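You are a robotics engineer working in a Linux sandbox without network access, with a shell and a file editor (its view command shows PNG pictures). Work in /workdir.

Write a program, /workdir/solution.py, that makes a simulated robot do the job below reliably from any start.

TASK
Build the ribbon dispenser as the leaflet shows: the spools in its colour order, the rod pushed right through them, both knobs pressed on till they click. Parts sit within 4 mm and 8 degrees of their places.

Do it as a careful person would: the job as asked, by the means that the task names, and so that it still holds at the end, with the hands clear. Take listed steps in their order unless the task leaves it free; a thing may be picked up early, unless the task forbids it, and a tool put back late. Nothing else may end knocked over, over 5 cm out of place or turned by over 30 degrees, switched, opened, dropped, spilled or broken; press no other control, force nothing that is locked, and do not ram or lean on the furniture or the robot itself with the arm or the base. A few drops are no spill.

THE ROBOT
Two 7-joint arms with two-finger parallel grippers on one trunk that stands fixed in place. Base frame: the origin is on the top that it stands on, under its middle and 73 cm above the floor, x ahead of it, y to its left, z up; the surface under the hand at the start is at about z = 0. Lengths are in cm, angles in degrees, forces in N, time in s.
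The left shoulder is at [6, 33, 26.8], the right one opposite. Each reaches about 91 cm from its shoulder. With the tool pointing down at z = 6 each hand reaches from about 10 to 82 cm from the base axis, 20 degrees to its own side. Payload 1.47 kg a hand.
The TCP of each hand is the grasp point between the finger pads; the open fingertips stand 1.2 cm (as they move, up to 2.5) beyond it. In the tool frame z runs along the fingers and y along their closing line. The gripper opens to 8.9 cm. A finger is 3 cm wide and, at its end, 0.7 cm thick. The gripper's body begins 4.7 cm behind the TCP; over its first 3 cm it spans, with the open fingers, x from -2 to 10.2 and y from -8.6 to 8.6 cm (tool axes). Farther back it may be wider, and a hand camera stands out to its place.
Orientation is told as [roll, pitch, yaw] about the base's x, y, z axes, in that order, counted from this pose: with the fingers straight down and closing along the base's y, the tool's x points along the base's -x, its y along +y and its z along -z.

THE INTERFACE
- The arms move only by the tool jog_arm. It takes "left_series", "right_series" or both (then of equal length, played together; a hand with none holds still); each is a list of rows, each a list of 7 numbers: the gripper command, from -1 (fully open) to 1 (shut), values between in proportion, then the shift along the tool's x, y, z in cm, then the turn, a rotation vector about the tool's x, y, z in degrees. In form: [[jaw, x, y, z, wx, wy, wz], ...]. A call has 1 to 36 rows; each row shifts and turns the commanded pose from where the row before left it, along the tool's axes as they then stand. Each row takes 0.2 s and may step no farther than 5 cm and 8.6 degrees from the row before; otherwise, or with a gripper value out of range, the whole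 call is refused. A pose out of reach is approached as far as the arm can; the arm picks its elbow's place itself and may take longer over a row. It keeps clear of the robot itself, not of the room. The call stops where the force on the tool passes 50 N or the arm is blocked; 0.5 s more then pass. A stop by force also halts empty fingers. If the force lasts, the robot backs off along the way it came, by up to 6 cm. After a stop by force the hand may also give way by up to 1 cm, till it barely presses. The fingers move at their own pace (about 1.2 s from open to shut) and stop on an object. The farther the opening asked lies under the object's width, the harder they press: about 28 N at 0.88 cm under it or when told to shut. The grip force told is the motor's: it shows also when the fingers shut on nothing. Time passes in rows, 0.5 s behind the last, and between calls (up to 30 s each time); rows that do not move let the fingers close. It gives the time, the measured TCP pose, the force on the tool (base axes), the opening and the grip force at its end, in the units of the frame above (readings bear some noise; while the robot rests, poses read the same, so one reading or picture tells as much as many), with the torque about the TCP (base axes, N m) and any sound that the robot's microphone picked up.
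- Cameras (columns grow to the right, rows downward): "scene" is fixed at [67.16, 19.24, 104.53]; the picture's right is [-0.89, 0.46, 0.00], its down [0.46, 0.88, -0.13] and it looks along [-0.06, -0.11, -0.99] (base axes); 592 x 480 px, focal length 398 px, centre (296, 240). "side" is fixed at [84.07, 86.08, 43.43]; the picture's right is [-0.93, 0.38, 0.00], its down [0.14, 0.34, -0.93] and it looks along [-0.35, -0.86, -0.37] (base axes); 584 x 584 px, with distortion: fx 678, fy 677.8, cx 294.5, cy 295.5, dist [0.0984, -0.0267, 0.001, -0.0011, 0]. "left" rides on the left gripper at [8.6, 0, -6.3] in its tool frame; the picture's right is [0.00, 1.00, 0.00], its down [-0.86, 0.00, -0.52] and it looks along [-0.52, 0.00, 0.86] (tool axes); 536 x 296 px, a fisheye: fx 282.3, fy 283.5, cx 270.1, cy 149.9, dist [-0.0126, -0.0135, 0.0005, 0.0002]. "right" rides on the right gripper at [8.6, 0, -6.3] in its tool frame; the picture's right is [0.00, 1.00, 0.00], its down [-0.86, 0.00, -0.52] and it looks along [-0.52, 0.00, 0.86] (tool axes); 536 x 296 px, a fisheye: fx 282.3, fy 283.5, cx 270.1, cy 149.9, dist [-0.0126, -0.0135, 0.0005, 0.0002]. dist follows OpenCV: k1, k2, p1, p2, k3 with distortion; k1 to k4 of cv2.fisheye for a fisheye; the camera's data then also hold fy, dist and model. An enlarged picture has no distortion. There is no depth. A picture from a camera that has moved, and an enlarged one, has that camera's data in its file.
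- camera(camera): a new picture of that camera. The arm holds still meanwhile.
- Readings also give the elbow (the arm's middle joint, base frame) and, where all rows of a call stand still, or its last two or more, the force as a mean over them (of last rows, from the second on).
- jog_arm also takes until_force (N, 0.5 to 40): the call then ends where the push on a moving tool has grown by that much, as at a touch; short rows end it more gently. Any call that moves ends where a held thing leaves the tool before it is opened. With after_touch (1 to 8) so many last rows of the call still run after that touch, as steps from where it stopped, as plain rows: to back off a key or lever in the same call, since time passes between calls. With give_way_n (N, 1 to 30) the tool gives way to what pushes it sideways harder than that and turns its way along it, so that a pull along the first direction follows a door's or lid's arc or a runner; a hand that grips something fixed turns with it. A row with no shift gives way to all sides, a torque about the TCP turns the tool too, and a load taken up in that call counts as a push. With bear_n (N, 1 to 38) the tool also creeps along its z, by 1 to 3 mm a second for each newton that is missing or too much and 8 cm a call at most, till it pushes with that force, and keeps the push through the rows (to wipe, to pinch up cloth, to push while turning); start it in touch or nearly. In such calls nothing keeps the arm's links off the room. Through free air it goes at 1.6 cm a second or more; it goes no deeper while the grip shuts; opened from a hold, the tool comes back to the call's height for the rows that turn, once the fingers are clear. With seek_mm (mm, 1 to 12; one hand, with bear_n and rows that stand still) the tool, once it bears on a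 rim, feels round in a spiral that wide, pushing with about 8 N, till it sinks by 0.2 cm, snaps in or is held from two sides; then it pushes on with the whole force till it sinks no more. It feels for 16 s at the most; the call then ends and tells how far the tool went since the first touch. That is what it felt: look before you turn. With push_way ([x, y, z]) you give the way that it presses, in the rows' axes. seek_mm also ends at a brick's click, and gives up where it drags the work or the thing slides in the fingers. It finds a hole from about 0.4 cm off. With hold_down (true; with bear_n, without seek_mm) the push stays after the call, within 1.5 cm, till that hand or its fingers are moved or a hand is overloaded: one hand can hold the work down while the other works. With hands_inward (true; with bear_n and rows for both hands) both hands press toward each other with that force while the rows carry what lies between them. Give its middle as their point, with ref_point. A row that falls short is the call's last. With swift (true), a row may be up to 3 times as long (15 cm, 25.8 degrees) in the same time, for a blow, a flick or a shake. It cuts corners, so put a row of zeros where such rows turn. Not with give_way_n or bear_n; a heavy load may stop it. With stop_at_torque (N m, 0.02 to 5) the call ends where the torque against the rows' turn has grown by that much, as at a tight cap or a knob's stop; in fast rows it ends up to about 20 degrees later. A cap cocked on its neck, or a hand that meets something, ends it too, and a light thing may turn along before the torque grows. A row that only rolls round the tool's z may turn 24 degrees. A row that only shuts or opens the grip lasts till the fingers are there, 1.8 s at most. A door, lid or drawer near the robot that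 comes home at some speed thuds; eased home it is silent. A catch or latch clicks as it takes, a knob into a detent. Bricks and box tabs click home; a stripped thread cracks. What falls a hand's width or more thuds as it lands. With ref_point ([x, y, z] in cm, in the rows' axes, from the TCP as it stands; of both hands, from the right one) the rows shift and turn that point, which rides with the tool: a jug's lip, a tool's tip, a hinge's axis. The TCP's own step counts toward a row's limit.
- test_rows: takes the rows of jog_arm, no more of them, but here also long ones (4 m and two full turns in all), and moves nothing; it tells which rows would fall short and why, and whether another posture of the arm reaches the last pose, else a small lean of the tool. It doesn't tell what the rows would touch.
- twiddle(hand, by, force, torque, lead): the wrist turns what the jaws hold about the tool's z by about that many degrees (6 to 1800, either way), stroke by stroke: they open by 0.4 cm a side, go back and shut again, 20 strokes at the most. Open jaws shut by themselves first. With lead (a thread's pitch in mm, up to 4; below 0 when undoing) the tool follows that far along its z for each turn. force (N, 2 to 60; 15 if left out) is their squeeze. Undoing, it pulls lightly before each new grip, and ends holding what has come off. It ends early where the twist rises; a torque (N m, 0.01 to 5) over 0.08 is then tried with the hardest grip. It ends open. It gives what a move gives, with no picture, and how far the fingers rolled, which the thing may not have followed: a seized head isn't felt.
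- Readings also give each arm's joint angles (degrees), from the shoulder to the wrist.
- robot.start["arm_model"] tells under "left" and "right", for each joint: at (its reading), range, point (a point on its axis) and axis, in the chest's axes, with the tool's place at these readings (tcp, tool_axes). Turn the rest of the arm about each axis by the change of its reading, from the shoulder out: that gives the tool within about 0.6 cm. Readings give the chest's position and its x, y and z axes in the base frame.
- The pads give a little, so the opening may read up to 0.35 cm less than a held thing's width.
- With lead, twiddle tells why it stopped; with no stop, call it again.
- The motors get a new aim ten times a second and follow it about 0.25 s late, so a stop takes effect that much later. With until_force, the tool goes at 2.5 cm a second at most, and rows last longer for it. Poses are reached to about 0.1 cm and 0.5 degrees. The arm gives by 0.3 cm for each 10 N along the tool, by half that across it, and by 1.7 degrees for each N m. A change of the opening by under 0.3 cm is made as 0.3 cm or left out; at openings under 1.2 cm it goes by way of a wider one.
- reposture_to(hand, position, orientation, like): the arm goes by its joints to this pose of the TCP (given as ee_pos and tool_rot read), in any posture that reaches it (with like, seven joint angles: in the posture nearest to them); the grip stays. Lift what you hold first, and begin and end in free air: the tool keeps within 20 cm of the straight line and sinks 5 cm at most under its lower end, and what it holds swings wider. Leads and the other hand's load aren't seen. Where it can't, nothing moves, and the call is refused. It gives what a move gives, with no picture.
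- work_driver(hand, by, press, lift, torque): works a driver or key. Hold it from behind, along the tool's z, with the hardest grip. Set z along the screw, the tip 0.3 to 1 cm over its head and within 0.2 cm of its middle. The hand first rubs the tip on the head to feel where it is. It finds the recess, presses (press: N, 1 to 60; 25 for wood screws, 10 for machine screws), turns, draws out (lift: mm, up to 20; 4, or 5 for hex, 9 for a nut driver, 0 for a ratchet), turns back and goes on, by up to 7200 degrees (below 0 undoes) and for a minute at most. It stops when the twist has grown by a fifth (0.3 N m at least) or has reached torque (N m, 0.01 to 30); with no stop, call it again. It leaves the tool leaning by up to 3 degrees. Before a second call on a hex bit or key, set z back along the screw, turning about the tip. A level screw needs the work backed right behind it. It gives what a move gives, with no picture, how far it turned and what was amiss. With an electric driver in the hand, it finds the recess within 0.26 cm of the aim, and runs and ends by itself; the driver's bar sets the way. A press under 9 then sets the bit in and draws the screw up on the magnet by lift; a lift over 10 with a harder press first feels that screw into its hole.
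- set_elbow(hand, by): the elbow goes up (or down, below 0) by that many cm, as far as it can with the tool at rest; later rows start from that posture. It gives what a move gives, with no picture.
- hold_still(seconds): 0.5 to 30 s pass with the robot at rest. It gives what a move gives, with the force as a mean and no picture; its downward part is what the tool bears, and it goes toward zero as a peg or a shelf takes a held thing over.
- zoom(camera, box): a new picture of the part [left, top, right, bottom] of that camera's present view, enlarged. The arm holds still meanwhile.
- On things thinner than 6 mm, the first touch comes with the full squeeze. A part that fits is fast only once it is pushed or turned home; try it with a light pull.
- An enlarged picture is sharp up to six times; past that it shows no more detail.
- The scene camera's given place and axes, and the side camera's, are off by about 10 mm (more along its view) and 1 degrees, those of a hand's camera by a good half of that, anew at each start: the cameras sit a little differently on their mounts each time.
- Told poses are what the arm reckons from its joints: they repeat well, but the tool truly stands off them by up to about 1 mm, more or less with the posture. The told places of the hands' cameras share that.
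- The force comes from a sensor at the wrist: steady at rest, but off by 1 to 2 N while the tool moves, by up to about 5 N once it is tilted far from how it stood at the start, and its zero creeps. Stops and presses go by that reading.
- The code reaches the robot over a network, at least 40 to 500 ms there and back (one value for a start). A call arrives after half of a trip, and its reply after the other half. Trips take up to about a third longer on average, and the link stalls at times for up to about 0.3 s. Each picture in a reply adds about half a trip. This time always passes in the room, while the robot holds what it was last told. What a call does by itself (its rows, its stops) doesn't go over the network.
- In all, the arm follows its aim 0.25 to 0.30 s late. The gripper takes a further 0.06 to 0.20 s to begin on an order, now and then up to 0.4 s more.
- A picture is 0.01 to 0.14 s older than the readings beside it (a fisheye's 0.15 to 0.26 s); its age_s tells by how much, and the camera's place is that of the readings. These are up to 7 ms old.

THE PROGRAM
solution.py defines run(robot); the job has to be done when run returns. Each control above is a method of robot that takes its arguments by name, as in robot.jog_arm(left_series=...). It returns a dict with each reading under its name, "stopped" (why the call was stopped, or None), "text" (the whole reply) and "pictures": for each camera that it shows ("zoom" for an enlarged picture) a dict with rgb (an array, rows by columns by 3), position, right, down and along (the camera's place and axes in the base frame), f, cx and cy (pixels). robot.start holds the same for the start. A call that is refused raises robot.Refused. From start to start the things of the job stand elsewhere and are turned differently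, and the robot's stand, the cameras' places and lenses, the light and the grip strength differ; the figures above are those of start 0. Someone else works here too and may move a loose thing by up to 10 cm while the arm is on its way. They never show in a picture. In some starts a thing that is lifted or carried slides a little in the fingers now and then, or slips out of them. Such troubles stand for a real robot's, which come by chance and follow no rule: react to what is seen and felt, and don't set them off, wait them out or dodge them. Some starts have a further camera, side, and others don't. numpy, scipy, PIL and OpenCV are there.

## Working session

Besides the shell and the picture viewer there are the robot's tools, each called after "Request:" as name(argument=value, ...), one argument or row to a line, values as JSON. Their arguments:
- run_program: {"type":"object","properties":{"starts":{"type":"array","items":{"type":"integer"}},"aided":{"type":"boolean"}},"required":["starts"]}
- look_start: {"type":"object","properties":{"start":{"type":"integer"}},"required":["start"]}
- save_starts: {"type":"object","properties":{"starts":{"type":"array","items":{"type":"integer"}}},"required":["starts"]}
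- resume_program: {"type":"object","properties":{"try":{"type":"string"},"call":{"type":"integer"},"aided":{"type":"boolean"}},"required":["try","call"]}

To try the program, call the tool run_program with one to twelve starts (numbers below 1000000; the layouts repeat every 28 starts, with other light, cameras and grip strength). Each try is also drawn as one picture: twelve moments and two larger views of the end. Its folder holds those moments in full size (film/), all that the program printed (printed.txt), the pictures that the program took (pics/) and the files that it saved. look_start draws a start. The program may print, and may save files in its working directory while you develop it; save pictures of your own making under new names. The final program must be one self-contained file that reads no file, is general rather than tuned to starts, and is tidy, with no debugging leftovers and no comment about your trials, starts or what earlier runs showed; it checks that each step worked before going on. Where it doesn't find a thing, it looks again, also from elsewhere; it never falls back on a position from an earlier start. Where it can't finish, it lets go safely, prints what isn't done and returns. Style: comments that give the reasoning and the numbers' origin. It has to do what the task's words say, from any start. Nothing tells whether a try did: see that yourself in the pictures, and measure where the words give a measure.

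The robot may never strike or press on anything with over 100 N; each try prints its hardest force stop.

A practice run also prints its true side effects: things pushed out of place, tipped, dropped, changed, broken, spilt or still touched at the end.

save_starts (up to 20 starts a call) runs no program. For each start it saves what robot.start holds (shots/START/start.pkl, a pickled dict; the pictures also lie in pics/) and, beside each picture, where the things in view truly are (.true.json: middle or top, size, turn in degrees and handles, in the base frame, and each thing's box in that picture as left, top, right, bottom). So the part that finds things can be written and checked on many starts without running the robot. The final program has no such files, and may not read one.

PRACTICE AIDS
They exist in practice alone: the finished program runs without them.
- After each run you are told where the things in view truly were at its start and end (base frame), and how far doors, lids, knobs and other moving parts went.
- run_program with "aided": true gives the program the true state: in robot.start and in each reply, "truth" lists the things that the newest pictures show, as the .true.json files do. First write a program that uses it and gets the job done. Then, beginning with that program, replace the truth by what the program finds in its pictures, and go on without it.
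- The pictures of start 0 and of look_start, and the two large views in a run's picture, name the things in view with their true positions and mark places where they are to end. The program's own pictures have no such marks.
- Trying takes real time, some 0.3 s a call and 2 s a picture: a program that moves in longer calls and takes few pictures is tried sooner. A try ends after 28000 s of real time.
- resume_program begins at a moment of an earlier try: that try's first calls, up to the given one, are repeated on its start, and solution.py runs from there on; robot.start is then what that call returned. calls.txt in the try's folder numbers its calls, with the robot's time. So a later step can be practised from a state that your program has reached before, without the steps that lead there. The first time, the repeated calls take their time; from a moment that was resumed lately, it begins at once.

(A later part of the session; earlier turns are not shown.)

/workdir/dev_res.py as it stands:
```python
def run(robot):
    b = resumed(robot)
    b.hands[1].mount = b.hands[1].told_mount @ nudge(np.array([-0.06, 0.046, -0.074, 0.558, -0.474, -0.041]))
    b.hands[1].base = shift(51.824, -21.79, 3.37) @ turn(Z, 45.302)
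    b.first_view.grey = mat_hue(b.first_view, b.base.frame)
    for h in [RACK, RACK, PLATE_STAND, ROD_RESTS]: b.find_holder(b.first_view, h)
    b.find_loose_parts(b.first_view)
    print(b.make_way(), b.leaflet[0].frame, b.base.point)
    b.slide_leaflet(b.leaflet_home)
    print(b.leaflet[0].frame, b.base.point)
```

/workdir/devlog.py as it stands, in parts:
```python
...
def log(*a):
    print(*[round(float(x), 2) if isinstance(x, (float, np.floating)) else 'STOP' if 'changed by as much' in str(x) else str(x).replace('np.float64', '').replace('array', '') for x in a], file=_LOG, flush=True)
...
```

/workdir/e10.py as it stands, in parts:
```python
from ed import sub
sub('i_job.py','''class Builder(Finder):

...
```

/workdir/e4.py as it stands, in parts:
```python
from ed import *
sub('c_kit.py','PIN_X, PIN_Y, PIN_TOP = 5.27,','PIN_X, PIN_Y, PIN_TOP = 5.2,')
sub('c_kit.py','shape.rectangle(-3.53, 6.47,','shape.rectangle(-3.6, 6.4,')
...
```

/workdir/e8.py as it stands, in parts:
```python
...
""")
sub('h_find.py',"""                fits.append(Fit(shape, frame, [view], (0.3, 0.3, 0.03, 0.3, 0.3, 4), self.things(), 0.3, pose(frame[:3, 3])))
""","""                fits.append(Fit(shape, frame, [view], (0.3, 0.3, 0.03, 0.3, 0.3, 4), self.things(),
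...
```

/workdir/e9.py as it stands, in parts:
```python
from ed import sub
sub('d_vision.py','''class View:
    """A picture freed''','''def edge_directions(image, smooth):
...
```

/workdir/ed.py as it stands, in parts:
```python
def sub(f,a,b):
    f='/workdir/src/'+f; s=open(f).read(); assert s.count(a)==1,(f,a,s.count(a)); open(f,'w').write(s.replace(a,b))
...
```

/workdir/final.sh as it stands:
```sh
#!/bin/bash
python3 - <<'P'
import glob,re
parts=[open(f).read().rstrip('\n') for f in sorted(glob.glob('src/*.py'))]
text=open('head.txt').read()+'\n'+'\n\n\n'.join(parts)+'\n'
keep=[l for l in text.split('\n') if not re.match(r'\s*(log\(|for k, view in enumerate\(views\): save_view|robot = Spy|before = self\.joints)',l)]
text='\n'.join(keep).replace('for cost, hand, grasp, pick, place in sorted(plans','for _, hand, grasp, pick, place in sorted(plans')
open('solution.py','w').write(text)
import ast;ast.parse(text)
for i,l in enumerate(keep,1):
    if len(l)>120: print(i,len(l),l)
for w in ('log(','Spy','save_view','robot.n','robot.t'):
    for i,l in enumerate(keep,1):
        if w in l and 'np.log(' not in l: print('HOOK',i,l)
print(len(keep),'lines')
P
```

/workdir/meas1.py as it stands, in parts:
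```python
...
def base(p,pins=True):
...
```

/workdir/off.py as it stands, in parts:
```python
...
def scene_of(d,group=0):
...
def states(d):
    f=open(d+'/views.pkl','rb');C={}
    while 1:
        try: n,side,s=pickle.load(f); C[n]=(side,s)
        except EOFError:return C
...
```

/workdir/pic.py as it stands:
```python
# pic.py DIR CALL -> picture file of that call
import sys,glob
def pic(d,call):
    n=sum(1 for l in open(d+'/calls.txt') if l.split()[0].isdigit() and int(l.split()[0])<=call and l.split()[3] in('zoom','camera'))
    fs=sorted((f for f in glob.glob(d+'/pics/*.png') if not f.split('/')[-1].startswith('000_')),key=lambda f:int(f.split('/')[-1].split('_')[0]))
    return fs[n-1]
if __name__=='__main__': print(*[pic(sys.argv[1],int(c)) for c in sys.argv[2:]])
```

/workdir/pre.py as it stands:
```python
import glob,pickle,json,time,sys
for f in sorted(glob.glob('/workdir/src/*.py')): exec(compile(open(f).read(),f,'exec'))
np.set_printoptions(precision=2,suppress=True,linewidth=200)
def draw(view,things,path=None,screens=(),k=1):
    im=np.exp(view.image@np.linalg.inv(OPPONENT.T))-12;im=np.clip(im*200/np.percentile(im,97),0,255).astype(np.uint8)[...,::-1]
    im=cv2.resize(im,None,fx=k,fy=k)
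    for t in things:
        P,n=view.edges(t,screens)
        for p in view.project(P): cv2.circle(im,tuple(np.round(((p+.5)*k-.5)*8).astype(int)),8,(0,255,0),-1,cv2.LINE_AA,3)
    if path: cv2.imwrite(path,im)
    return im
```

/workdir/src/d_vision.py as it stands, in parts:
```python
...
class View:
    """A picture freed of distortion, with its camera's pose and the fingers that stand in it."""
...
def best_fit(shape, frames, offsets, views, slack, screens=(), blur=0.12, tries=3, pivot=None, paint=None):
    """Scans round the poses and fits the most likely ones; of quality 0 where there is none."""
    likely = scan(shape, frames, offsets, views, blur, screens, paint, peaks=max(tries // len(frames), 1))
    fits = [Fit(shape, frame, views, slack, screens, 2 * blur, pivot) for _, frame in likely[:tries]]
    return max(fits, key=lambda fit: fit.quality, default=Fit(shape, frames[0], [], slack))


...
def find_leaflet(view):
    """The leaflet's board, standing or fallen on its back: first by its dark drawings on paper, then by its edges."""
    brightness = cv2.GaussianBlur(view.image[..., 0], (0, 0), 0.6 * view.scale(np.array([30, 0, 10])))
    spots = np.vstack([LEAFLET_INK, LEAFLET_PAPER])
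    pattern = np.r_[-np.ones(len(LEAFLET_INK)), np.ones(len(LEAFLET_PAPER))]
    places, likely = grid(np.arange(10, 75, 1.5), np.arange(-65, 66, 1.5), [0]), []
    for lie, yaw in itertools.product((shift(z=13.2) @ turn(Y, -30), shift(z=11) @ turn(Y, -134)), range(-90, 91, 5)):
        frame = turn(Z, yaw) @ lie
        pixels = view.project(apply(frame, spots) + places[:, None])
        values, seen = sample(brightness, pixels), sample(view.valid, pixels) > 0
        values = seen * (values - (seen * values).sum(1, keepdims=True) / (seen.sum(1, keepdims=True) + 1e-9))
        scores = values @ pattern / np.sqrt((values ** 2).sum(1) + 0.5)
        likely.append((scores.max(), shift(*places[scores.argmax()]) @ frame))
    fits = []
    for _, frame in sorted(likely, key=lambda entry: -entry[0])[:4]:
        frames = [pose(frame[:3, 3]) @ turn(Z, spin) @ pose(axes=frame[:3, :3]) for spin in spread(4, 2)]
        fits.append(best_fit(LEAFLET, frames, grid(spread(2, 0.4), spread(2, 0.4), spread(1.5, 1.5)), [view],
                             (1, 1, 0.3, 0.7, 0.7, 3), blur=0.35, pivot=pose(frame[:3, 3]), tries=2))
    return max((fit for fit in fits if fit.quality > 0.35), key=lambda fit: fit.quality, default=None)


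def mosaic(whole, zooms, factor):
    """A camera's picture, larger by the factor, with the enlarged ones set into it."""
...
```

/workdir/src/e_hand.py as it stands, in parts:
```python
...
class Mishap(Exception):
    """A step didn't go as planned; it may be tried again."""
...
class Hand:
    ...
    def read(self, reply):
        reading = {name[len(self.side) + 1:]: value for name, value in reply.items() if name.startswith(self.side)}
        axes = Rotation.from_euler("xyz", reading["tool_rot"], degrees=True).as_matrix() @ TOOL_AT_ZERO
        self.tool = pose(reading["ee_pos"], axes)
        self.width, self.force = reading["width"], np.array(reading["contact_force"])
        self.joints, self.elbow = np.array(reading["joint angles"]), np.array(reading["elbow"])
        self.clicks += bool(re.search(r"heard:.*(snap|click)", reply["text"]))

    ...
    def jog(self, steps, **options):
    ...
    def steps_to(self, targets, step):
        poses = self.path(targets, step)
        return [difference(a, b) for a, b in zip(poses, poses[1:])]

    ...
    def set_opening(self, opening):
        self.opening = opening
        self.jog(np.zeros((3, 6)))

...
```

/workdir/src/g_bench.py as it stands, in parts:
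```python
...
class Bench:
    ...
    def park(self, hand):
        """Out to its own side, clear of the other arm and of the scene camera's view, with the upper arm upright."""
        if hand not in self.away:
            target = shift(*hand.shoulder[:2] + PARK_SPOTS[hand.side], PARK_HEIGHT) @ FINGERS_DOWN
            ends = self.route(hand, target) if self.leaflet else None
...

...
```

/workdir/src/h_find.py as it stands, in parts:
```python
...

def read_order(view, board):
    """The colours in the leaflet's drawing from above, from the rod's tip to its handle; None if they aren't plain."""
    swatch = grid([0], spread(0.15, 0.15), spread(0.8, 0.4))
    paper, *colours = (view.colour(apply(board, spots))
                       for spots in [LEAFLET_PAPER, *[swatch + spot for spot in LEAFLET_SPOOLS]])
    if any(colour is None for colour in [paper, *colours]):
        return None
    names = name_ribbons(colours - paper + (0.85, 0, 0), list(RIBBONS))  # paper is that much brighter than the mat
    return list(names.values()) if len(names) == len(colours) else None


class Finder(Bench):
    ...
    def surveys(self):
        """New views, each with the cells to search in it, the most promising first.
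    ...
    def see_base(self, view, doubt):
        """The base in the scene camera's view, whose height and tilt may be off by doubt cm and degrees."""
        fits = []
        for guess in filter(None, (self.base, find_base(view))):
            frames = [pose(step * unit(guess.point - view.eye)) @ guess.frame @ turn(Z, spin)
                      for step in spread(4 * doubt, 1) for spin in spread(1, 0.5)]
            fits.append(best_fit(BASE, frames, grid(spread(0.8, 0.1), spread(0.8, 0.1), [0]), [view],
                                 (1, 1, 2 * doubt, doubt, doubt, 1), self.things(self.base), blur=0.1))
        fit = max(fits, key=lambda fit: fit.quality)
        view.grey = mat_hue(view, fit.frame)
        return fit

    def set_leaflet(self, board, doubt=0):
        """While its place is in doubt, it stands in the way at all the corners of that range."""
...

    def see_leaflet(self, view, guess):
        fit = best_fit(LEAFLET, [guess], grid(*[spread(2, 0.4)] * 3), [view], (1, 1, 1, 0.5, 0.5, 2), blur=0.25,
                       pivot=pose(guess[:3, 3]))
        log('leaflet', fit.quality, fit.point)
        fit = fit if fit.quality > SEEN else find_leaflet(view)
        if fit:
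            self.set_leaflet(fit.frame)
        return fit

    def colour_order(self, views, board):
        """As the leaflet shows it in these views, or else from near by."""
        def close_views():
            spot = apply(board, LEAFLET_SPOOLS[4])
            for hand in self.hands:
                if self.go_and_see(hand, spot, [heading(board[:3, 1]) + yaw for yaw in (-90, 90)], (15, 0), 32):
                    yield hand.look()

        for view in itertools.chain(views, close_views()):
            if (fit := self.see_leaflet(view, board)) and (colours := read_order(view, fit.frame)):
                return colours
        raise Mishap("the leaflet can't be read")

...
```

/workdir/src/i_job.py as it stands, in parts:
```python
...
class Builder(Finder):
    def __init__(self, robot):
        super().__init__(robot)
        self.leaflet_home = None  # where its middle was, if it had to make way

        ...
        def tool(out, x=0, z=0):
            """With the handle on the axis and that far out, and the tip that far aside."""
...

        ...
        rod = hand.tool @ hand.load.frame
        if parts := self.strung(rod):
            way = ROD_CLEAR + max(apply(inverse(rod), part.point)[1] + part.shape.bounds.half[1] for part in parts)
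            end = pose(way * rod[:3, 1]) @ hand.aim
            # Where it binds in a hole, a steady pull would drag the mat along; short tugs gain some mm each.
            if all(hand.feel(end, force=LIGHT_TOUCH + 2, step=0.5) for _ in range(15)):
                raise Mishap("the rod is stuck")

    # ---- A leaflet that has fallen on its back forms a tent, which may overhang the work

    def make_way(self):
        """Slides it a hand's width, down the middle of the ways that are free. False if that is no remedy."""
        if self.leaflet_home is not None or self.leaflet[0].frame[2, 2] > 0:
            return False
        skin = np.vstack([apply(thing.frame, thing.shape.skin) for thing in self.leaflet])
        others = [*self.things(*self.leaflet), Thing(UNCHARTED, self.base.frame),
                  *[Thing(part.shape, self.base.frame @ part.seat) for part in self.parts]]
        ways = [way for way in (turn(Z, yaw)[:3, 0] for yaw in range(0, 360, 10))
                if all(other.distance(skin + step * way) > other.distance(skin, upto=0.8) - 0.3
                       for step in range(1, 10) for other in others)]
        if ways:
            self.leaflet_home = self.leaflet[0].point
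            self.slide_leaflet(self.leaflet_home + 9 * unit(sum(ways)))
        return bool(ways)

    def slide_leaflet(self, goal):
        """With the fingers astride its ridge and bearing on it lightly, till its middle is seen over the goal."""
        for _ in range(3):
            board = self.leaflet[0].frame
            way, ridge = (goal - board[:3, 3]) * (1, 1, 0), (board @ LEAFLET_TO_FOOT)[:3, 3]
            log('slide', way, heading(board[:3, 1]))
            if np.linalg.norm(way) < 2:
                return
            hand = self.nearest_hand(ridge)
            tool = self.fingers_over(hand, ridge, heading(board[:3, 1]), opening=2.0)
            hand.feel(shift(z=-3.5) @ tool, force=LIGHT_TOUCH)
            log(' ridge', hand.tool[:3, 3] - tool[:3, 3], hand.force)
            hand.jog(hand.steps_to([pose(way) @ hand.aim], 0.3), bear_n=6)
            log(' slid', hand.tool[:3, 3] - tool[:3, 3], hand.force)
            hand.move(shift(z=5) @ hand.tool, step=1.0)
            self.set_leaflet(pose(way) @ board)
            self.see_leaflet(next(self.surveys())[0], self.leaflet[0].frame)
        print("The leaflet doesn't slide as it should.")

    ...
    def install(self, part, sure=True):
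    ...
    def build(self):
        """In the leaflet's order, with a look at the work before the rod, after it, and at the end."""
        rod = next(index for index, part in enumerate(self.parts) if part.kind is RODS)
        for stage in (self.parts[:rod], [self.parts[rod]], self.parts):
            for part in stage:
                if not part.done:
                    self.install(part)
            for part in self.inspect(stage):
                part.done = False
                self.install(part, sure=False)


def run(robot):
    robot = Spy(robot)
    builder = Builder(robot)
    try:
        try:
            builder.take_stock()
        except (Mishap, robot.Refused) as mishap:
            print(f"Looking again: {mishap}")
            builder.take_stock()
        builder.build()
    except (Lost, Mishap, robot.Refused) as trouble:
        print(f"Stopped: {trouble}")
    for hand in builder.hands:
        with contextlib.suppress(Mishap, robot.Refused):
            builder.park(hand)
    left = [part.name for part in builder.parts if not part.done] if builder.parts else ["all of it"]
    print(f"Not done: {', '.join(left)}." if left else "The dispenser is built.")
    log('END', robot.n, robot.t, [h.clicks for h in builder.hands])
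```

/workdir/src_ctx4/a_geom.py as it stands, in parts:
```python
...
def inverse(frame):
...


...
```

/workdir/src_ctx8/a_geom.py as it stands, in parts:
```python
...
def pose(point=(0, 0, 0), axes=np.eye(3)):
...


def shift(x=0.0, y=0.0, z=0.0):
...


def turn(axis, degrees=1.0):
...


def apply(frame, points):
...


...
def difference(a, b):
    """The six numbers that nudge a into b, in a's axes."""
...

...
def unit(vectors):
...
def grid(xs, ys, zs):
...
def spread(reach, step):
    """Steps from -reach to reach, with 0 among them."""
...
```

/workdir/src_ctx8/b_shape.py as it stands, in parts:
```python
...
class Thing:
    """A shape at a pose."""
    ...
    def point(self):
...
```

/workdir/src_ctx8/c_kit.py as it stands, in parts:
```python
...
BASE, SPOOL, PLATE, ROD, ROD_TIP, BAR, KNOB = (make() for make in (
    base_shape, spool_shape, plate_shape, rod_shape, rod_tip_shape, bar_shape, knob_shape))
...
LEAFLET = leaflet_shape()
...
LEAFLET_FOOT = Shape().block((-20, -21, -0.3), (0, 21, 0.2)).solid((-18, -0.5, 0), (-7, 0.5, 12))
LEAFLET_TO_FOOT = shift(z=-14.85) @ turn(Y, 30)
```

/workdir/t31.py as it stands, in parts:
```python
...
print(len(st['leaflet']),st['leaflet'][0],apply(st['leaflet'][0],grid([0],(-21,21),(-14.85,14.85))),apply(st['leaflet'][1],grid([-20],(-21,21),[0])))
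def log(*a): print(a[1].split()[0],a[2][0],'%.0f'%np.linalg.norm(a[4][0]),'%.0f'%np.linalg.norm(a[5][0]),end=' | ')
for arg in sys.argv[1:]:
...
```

View /workdir/runs/033_start2033/film.png

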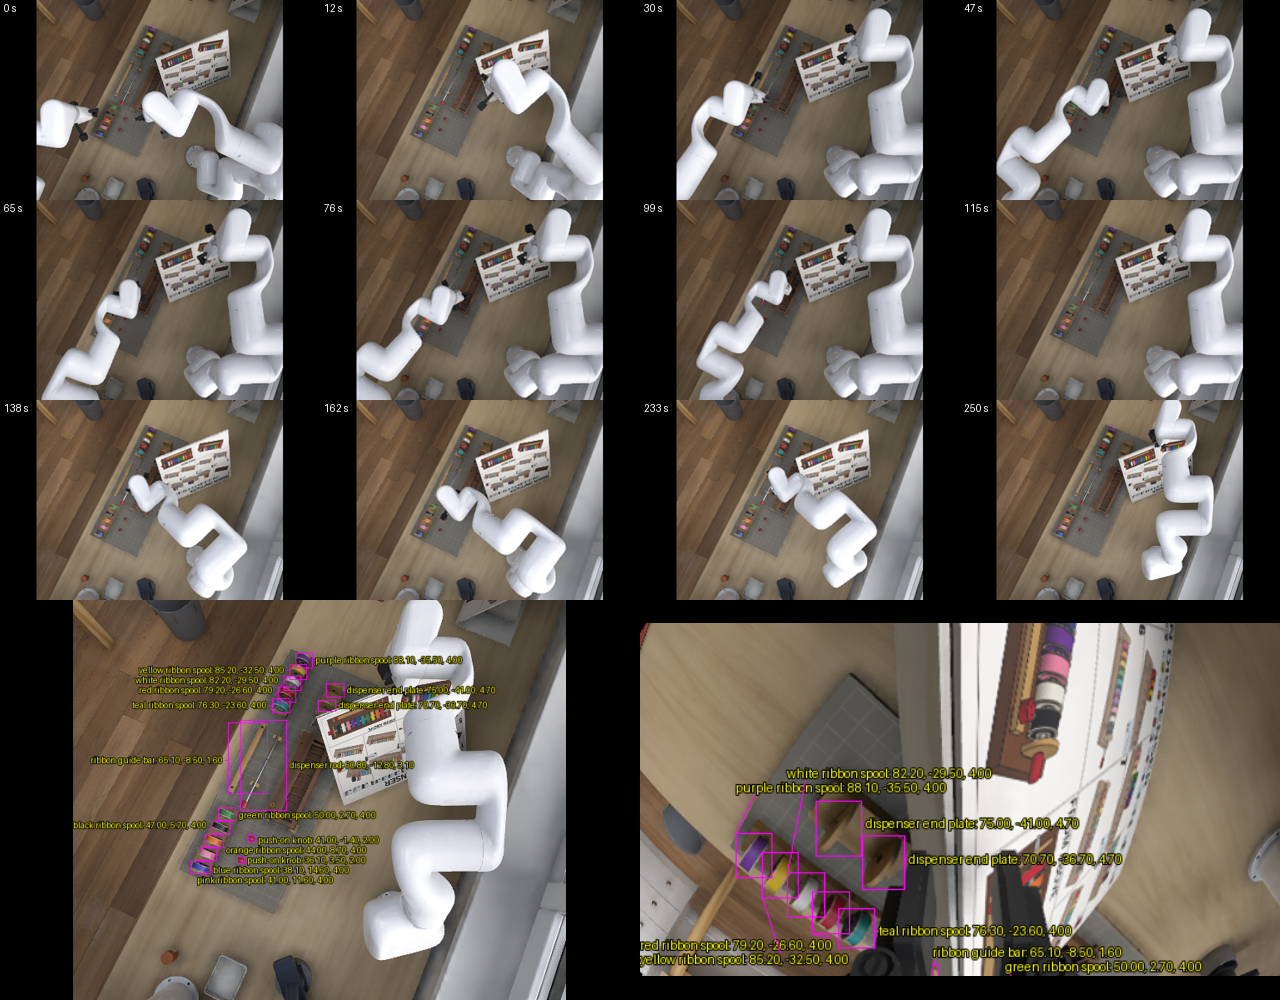

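```bash
cd /workdir && python3 - <<'E'
from ed import sub
sub('i_job.py','''            hand.jog(hand.steps_to([pose(way) @ hand.aim], 0.3), bear_n=6)
            log(' slid', hand.tool[:3, 3] - tool[:3, 3], hand.force)
''','''            hand.jog([*np.zeros((8, 6)), *hand.steps_to([pose(way) @ hand.aim], 0.4)], bear_n=8)
            log(' slid', hand.tool[:3, 3] - tool[:3, 3], hand.force)
            hand.set_opening(5.0)
''')
E
./build.sh devlog.py dev_model.py dev_res.py
```

```text
(no output)
```

Request:
resume_program(
  try="runs/032_start2033",
  call=80,
)

```text
start 2033: the program ran to its end; ended at 340 s after 63 calls; force stops 0; side effects: none; picture: runs/034_start2033/film.png
truly, at the start (base frame, cm): dispenser end plate middle [75.0, -41.0, 4.7], turned 135.0 degrees; dispenser end plate middle [70.7, -36.7, 4.7], turned 135.0 degrees; red ribbon spool middle [79.2, -26.6, 4.0], turned 135.0 degrees; orange ribbon spool middle [44.0, 8.7, 4.0], turned 135.0 degrees; yellow ribbon spool middle [85.2, -32.5, 4.0], turned 135.0 degrees; green ribbon spool middle [50.0, 2.7, 4.0], turned 135.0 degrees; teal ribbon spool middle [76.3, -23.6, 4.0], turned 135.0 degrees; blue ribbon spool middle [38.1, 14.6, 4.0], turned 135.0 degrees; purple ribbon spool middle [88.1, -35.5, 4.0], turned 135.0 degrees; pink ribbon spool middle [41.0, 11.6, 4.0], turned 135.0 degrees; white ribbon spool middle [82.2, -29.5, 4.0], turned 135.0 degrees; black ribbon spool middle [47.0, 5.7, 4.0], turned 135.0 degrees; dispenser rod middle [60.8, -12.8, 3.1], turned 135.0 degrees; ribbon guide bar middle [65.1, -8.5, 1.6], turned 135.0 degrees; push-on knob middle [41.0, -1.4, 2.0], turned 135.0 degrees; push-on knob middle [36.1, 3.5, 2.0], turned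 135.0 degrees
truly, at the end (base frame, cm): dispenser end plate middle [75.0, -41.0, 4.7], turned 135.0 degrees; dispenser end plate middle [70.7, -36.7, 4.7], turned 135.0 degrees; red ribbon spool middle [79.2, -26.5, 4.0], turned 135.0 degrees; orange ribbon spool middle [44.0, 8.7, 4.0], turned 135.0 degrees; yellow ribbon spool middle [85.2, -32.5, 4.0], turned 135.0 degrees; green ribbon spool middle [50.0, 2.7, 4.0], turned 135.0 degrees; teal ribbon spool middle [76.3, -23.6, 4.0], turned 135.0 degrees; blue ribbon spool middle [38.1, 14.6, 4.0], turned 135.0 degrees; purple ribbon spool middle [88.1, -35.5, 4.0], turned 135.0 degrees; pink ribbon spool middle [41.0, 11.6, 4.0], turned 135.0 degrees; white ribbon spool middle [82.2, -29.5, 4.0], turned 135.0 degrees; black ribbon spool middle [47.0, 5.7, 4.0], turned 135.0 degrees; dispenser rod middle [60.8, -12.8, 3.1], turned 135.0 degrees; ribbon guide bar middle [65.1, -8.5, 1.6], turned 135.0 degrees; push-on knob middle [41.0, -1.4, 2.0], turned 135.0 degrees; push-on knob middle [36.1, 3.5, 2.0], turned 135.0 degrees
True [[ -0.7   -0.03  -0.71  48.88]
 [ -0.02   1.    -0.02 -58.34]
 [  0.71   0.    -0.71   9.18]
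 [  0.     0.     0.     1.  ]] [ 51.69 -21.88   3.34]
[[ -0.7   -0.1   -0.71  50.87]
 [ -0.06   1.    -0.08 -51.02]
 [  0.72  -0.01  -0.7   14.69]
 [  0.     0.     0.     1.  ]] [ 51.51 -21.77   3.61]
```

```bash
cd /workdir; sed -n '/^slide/,$p' runs/034_start2033/log.txt | cut -c1-300; ls runs/034_start2033/pics | grep scene.png; python3 - <<'E'
import glob,cv2,numpy as np
fs=['runs/032_start2033/pics/011_scene.png']+sorted(glob.glob('runs/034_start2033/pics/*scene.png'))
ims=[cv2.imread(f) for f in fs][-4:]
while len(ims)<4: ims.append(ims[0]*0)
cv2.imwrite('v.png',np.vstack([np.hstack(ims[:2]),np.hstack(ims[2:])]));print(fs)
E
```

```text
slide [-3.8  -8.16  0.  ] 92.36
 ridge [ 0.01 -0.01 -0.96] [-0.2  0.   0.9]
   #10 jog_arm stopped in row 17 (right hand): the held thing left the tool; the commanded pose is now the measured one
 slid [-1.06 -2.37 -1.55] [-0.3  0.4  1.2]
leaflet 0.21 [ 51.25 -56.43  12.36]
leaflet 0.45 [ 54.14 -53.92   9.18]
slide [-5.26 -4.42  0.  ] 91.77
 ridge [0.03 0.02 0.93] [-1.6  0.4  0.1]
 slid [-5.35 -4.5  -1.6 ] [-1.4 -0.6  0.1]
leaflet 0.31 [ 50.71 -57.39   6.46]
leaflet 0.31 [ 50.71 -57.39   6.46]
slide [0. 0. 0.] 91.77
slide [3.8  8.16 0.  ] 91.77
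 ridge [ 0.09 -0.02 -0.12] [-0.5  0.  -0.5]
 slid [ 3.82  7.55 -0.53] [-3.4 -5.5  8. ]
leaflet 0.27 [ 52.75 -52.29   9.16]
leaflet 0.63 [ 50.87 -51.02  14.69]
slide [ 1.81  0.83 -0.  ] 95.57
124_scene.png
145_scene.png
167_scene.png
['runs/032_start2033/pics/011_scene.png', 'runs/034_start2033/pics/124_scene.png', 'runs/034_start2033/pics/145_scene.png', 'runs/034_start2033/pics/167_scene.png']
```

View /workdir/v.png

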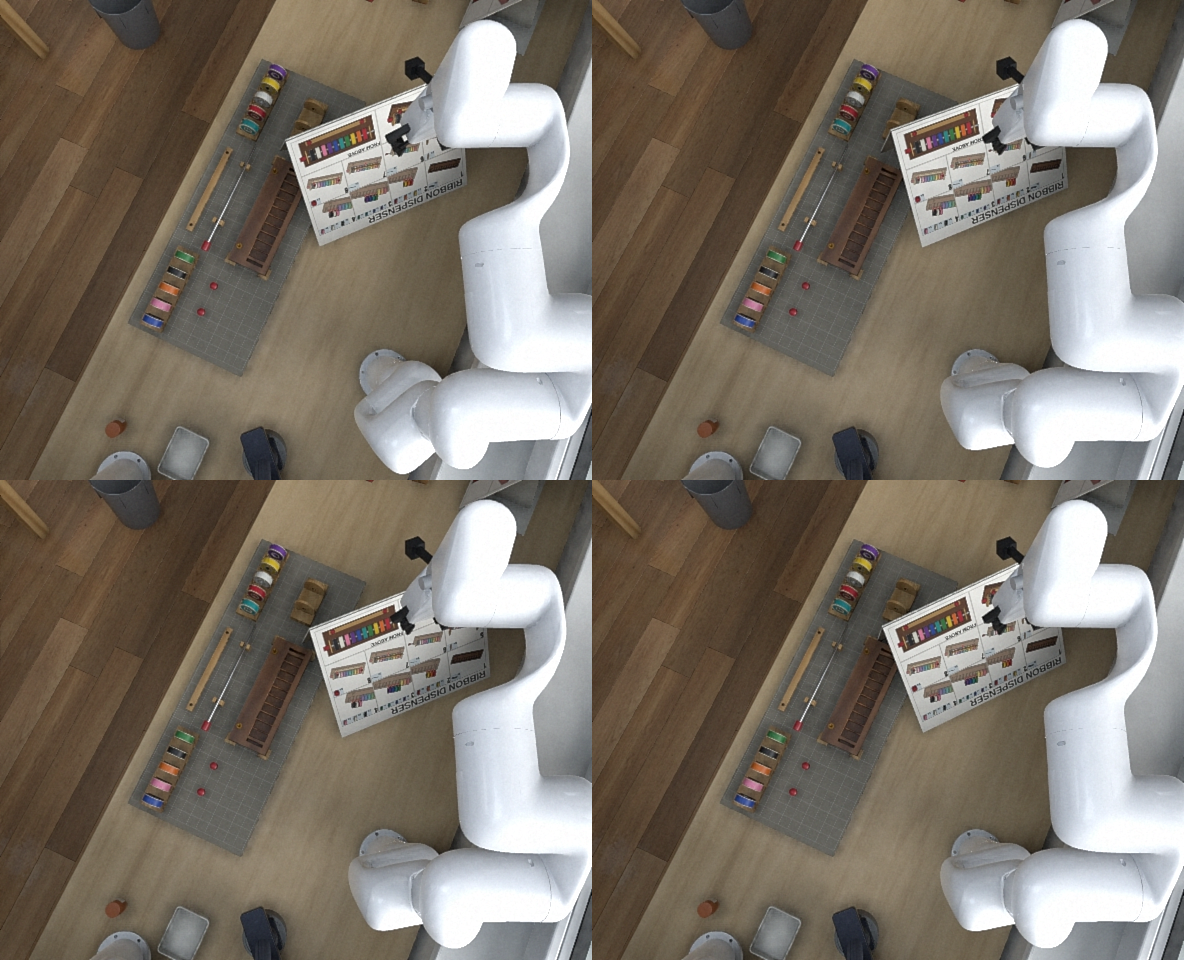

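```bash
cd /workdir && python3 - <<'E'
from ed import sub
sub('h_find.py','''            frames = [pose(step * unit(guess.point - view.eye)) @ guess.frame @ turn(Z, spin)
                      for step in spread(4 * doubt, 1) for spin in spread(1, 0.5)]
''','''            ray = (guess.point - view.eye) / (guess.point - view.eye)[2]
            frames = [pose((height - guess.point[2]) * ray) @ guess.frame @ turn(Z, spin)
                      for height in self.base.point[2] + spread(4 * doubt, 1) for spin in spread(1, 0.5)]
''')
sub('h_find.py','''    def see_leaflet(self, view, guess):
        fit = best_fit(LEAFLET, [guess], grid(*[spread(2, 0.4)] * 3), [view], (1, 1, 1, 0.5, 0.5, 2), blur=0.25,
                       pivot=pose(guess[:3, 3]))
''','''    def see_leaflet(self, view, guess, doubt=0.05):
        """Notes its pose, which is near the guess if it hasn't been moved; doubt is that of the guess's height."""
        pivot = pose(guess[:3, 3])
        fit = best_fit(LEAFLET, [pivot @ turn(Z, spin) @ inverse(pivot) @ guess for spin in spread(9, 1.5)],
                       grid(spread(2.4, 0.4), spread(2.4, 0.4), spread(2 * doubt, 0.5)), [view],
                       (1, 1, doubt, 0.5, 0.5, 2), blur=0.3, pivot=pivot)
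''')
sub('h_find.py',"(fit := self.see_leaflet(view, board))","(fit := self.see_leaflet(view, board, 1))")
sub('i_job.py','''            hand.set_opening(5.0)
''','''            self.set_leaflet(shift(*(hand.tool - tool)[:2, 3]) @ board)
            hand.set_opening(5.0)
''')
sub('i_job.py','''            self.set_leaflet(pose(way) @ board)
            self.see_leaflet(next(self.surveys())[0], self.leaflet[0].frame)
''','''            next(self.surveys())
''')
E
grep -n "def scene_of" -A12 off.py; cat > t33.py <<'E'
exec(open('off.py').read())
S=states('runs/032_start2033'); s=S[max(S)][1]
F=Finder.__new__(Finder);F.base=Thing(BASE,s['base']);F.leaflet=[];F.holders=[];F.parts=[];F.hands=[]
F.set_leaflet(s['leaflet'][0])
for g,d in enumerate([(-1.06,-2.37),(-5.35,-4.5),(3.82,7.55)]):
    w,z=scene_of('runs/034_start2033',g); v=View(mosaic(w,z,3),s['scene_cam'])
    t=time.time(); f=F.see_leaflet(v,shift(*d)@F.leaflet[0].frame); print(f and (f.quality,f.point,Rotation.from_matrix((f.frame@inverse(s['leaflet'][0]))[:3,:3]).as_rotvec(degrees=True)),time.time()-t)
    b=F.see_base(v,0.01); print('  base',b.quality,difference(F.base.frame,b.frame))
E
python3 t33.py
```

```text
5:def scene_of(d,group=0):
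6-    js=sorted(glob.glob(d+'/pics/*.json'),key=lambda j:int(j.split('/')[-1].split('_')[0])); js=[j for j in js if 'true' not in j]
7-    whole=loadpic([j for j in js if 'scene' in j][1]); groups=[];last=-9
8-    for j in js:
9-        if 'zoom' in j and json.load(open(j))['position']==whole['position']:
10-            n=int(j.split('/')[-1].split('_')[0])
11-            if n>last+1: groups.append([])
12-            groups[-1].append(j);last=n
13-    return whole,[loadpic(j) for j in groups[group]]
14-def true_base(s):
15-    T=json.load(open(f'/workdir/shots/{s%28}/pics/000_scene.true.json'))['things']
16-    bar=[t for t in T if 'bar' in t['name']][0]
17-    return shift(*bar['centre'][:2],3.3)@turn(Z,bar['yaw']-90)@shift(-18.93),T
leaflet 0.38870185366192284 [ 53.66 -53.4   10.86]
(np.float64(0.4468311445953378), array([ 54.13, -53.83,   9.48]), array([ 0.3 , -0.39, -0.59])) 1.0447676181793213
  base 0.8400096052239022 [-0.    0.02  0.   -0.   -0.   -0.03]
leaflet 0.2859005042979766 [ 47.9  -55.69   9.47]
None 0.9628081321716309
  base 0.8383371036433096 [-0.    0.01  0.    0.   -0.   -0.03]
leaflet 0.11847107864176244 [ 60.31 -46.42   9.49]
(np.float64(0.5129051686642221), array([ 51.69, -51.32,  12.45]), array([-0.5 , -0.13,  3.16])) 0.9887604713439941
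  base 0.8038339060778973 [-0.01  0.17  0.   -0.   -0.   -0.02]
```

```bash
cd /workdir; cat > t34.py <<'E'
exec(open('off.py').read())
S=states('runs/032_start2033'); s=S[max(S)][1]; L=s['leaflet'][0]; ims=[]
for d,g,off in [('runs/032_start2033',0,(0,0)),('runs/034_start2033',0,(-1,-2.4)),('runs/034_start2033',1,(-6,-6.5)),('runs/034_start2033',2,(-2,0))]:
    w,z=scene_of(d,g); v=View(mosaic(w,z,3),s['scene_cam'])
    G=shift(*off)@L; P=pose(G[:3,3])
    fr=[P@turn(Z,a)@turn(X,b)@turn(Y,c)@inverse(P)@G for a in spread(6,2) for b in spread(4,2) for c in spread(4,2)]
    f=best_fit(LEAFLET,fr,grid(spread(3,.5),spread(3,.5),spread(3,1)),[v],(1,1,1,3,3,3),blur=0.3,pivot=P,tries=5)
    print(f.quality,f.point,Rotation.from_matrix((f.frame@inverse(L))[:3,:3]).as_rotvec(degrees=True),apply(f.frame,grid([0],(-21,21),[14.85]))[:,2],apply(f.frame@LEAFLET_TO_FOOT,grid([-20],(-21,21),[0]))[:,2])
    ims.append(draw(v,[f])[200:800,780:1560])
cv2.imwrite('v.png',np.vstack([np.hstack(ims[:2]),np.hstack(ims[2:])]))
E
python3 t34.py
```

```text
0.7506348160731301 [ 52.6  -50.14  11.15] [ 0.18 -0.29  0.06] [0.66 0.83] [2.1  2.27]
0.6591531229719702 [ 51.91 -52.67  12.66] [4.33 5.59 0.28] [1.7  5.09] [0.54 3.93]
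0.6702467978833107 [ 48.49 -54.47  10.43] [ 0.11  3.98 -0.47] [0.72 0.96] [0.21 0.45]
0.7467272192301697 [ 51.98 -51.49  10.45] [-0.01  4.01  3.39] [0.75 1.  ] [0.22 0.48]
```

View /workdir/v.png

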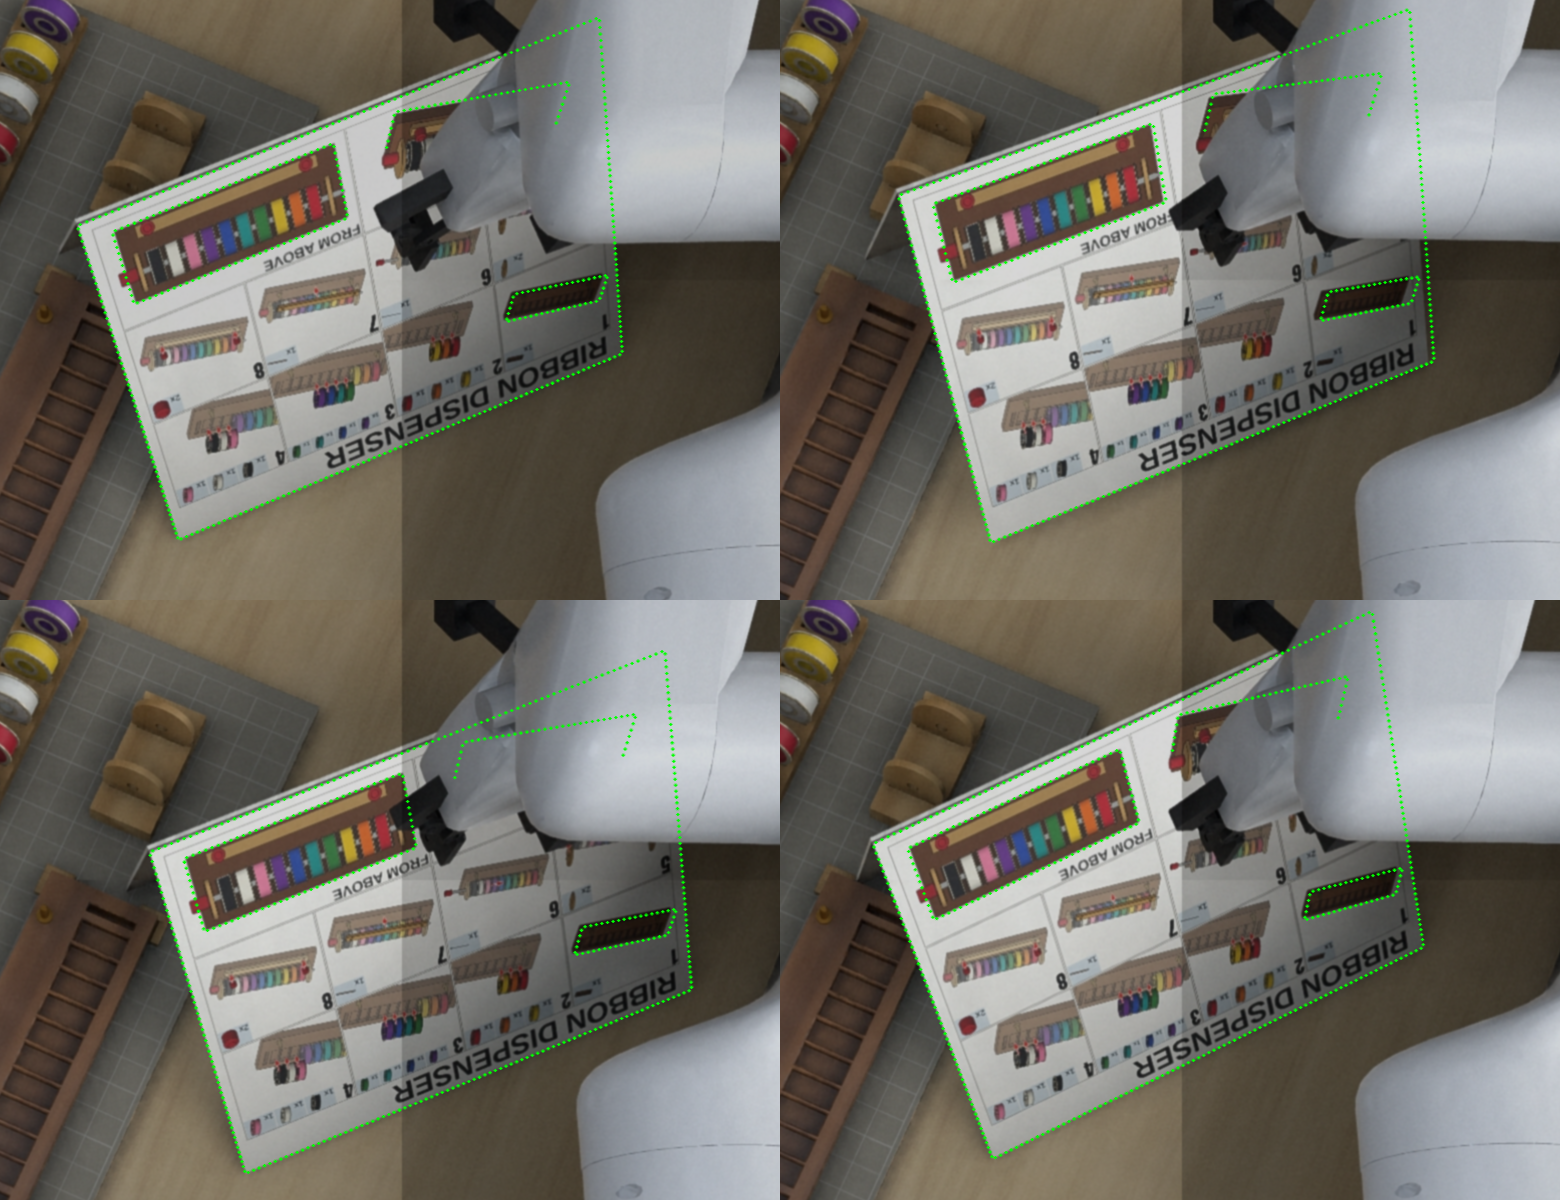

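```bash
cd /workdir && python3 - <<'E'
from ed import sub
s=open('src/h_find.py').read()
a=s.index('    def see_leaflet(self'); b=s.index("        log('leaflet'")
s=s[:a]+'''    def see_leaflet(self, view, guess):
        pivot, tilt = pose(guess[:3, 3]), 4 if fallen(guess) else 0  # fallen, it may be propped up on other things
        frames = [pivot @ turn(angles) @ inverse(pivot) @ guess
                  for angles in grid(spread(tilt, 2), spread(tilt, 2), spread(2 * tilt, 2))]
        fit = best_fit(LEAFLET, frames, grid(*[spread(2 + tilt / 3, 0.4)] * 2, spread(2, 0.4)), [view],
                       (1, 1, 1, 0.5 + tilt / 2, 0.5 + tilt / 2, 2), blur=0.25, pivot=pivot)
'''+s[b:]
s=s.replace("self.see_leaflet(view, board, 1)","self.see_leaflet(view, board)")
s=s.replace('''def read_order(view''','''def fallen(board):
    """Whether the leaflet lies on its back: board and foot then form a tent."""
    return board[2, 2] < 0


def read_order(view''')
open('src/h_find.py','w').write(s)
sub('i_job.py',"self.leaflet[0].frame[2, 2] > 0:","not fallen(self.leaflet[0].frame):")
sub('i_job.py',"# ---- A leaflet that has fallen on its back forms a tent, which may overhang the work","# ---- A fallen leaflet that overhangs the work")
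sub('i_job.py','''            self.leaflet_home = self.leaflet[0].point
            self.slide_leaflet(self.leaflet_home + 9 * unit(sum(ways)))
''','''            middle, way = self.leaflet[0].point, unit(sum(ways))
            self.leaflet_home = middle + 2.5 * way  # just short of what it lay against
            self.slide_leaflet(middle + 9 * way)
''')
sub('i_job.py',"# where its middle was, if it had to make way","# where it is to go back to, if it had to make way")
sub('i_job.py',"            if np.linalg.norm(way) < 2:","            if np.linalg.norm(way) < 1.5:")
sub('i_job.py','''        for _ in range(3):
            board = self.leaflet''','''        for _ in range(6):
            board = self.leaflet''')
sub('i_job.py','''    for hand in builder.hands:
        with contextlib.suppress(Mishap, robot.Refused):
            builder.park(hand)
''','''    builder.tidy_up()
''')
sub('i_job.py','''                self.install(part, sure=False)
''','''                self.install(part, sure=False)

    def tidy_up(self):
        chores = [functools.partial(self.park, hand) for hand in self.hands]
        if self.leaflet_home is not None:
            chores.insert(0, functools.partial(self.slide_leaflet, self.leaflet_home))
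        for chore in chores:
            try:
                chore()
            except (Lost, Mishap, self.robot.Refused) as trouble:
                print(f"Not tidied up: {trouble}")
''')
sub('i_job.py','''        print("The leaflet doesn't slide as it should.")''','''        raise Mishap("the leaflet doesn't slide as it should")''')
E
python3 t33.py; sed -i 's/^def log(\*a): print(a\[1\].split/P=pose(st["leaflet"][0][:3,3]); F=inverse(st["base"])@shift(z=-.6)@P@turn(Y,4)@inverse(P)@st["leaflet"][0]\n&/' t31.py; python3 t31.py 2.6,7 3.8,8.2 | tail -5; ./final.sh
```

```text
leaflet 0.6045304750747296 [ 52.57 -52.97  11.19]
(np.float64(0.6045304750747296), array([ 52.57, -52.97,  11.19]), array([3.76, 4.58, 0.05])) 4.364718914031982
  base 0.8395582293593867 [-0.    0.01 -0.    0.   -0.   -0.04]
leaflet 0.669573905096791 [ 48.5  -54.48  10.39]
(np.float64(0.669573905096791), array([ 48.5 , -54.48,  10.39]), array([ 0.07,  4.02, -0.48])) 4.363387107849121
  base 0.8352728943566794 [-0.    0.01 -0.    0.   -0.   -0.02]
leaflet 0.5502393183481802 [ 51.26 -49.93  12.83]
(np.float64(0.5502393183481802), array([ 51.26, -49.93,  12.83]), array([-1.57,  1.77,  3.13])) 4.135385990142822
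  base 0.821136372525027 [-0.01  0.06 -0.    0.    0.    0.03]

shift 2.6 7.0 gap to base 2.0
red r 10 0 | orange r 0 0 | yellow r 30 30 | green r 0 0 | teal r 0 0 | blue l 0 0 | purple r 42 42 | pink l 0 0 | white r 30 30 | black r 0 0 | first r 20 20 | second r 0 0 | rod l 0 0 | guide r 0 0 | first r 0 0 | second l 0 0 | 
shift 3.8 8.2 gap to base 2.0
red r 10 0 | orange r 0 0 | yellow r 30 30 | green r 0 0 | teal r 0 0 | blue l 0 0 | purple r 42 42 | pink l 0 0 | white r 30 30 | black r 0 0 | first r 20 20 | second r 0 0 | rod l 0 0 | guide r 0 0 | first r 0 0 | second l 0 0 | 2121 lines
```

```bash
cd /workdir && python3 - <<'E'
from ed import sub
s=open('src/h_find.py').read()
a=s.index('    def see_leaflet(self'); b=s.index("        log('leaflet'")
s=s[:a]+'''    def see_leaflet(self, view, guess):
        pivot, tilt, offsets = pose(guess[:3, 3]), 0, grid(*[spread(2, 0.4)] * 3)
        if fallen(guess):  # it may be propped up on other things, or have been slid
            tilt, offsets = 4, grid(*[spread(6, 0.5)] * 2, (LEAFLET_FALLEN - guess)[2, 3] + spread(0.5, 0.5))
        frames = [pivot @ turn(angles) @ inverse(pivot) @ guess
                  for angles in grid(spread(tilt, 2), spread(tilt, 2), spread(2 * tilt, 2))]
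        slack = (1, 1, 1, 0.5 + tilt / 2, 0.5 + tilt / 2, 2)
        fit = best_fit(LEAFLET, frames, offsets, [view], slack, blur=0.25, pivot=pivot)
'''+s[b:]
open('src/h_find.py','w').write(s)
sub('d_vision.py',"itertools.product((shift(z=13.2) @ turn(Y, -30), shift(z=11) @ turn(Y, -134)), range","itertools.product((LEAFLET_UPRIGHT, LEAFLET_FALLEN), range")
sub('c_kit.py',"LEAFLET_TO_FOOT = shift(z=-14.85) @ turn(Y, 30)","LEAFLET_TO_FOOT = shift(z=-14.85) @ turn(Y, 30)\nLEAFLET_UPRIGHT, LEAFLET_FALLEN = shift(z=13.2) @ turn(Y, -30), shift(z=11) @ turn(Y, -134)  # over the table")
E
python3 t33.py; ./final.sh; ./build.sh devlog.py
```

```text
leaflet 0.6063684662845737 [ 52.56 -52.95  11.23]
(np.float64(0.6063684662845737), array([ 52.56, -52.95,  11.23]), array([3.79, 4.57, 0.07])) 2.1146156787872314
  base 0.8395960943473728 [-0.    0.01 -0.    0.   -0.   -0.04]
leaflet 0.6700981296221461 [ 48.5  -54.47  10.41]
(np.float64(0.6700981296221461), array([ 48.5 , -54.47,  10.41]), array([ 0.1 ,  3.99, -0.47])) 2.1997873783111572
  base 0.8352728943566794 [-0.    0.01 -0.    0.   -0.   -0.02]
leaflet 0.7466141267627872 [ 51.98 -51.49  10.44]
(np.float64(0.7466141267627872), array([ 51.98, -51.49,  10.44]), array([-0.02,  4.02,  3.38])) 2.2784781455993652
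  base 0.820890091631072 [-0.01  0.07 -0.    0.    0.    0.03]
2124 lines
```

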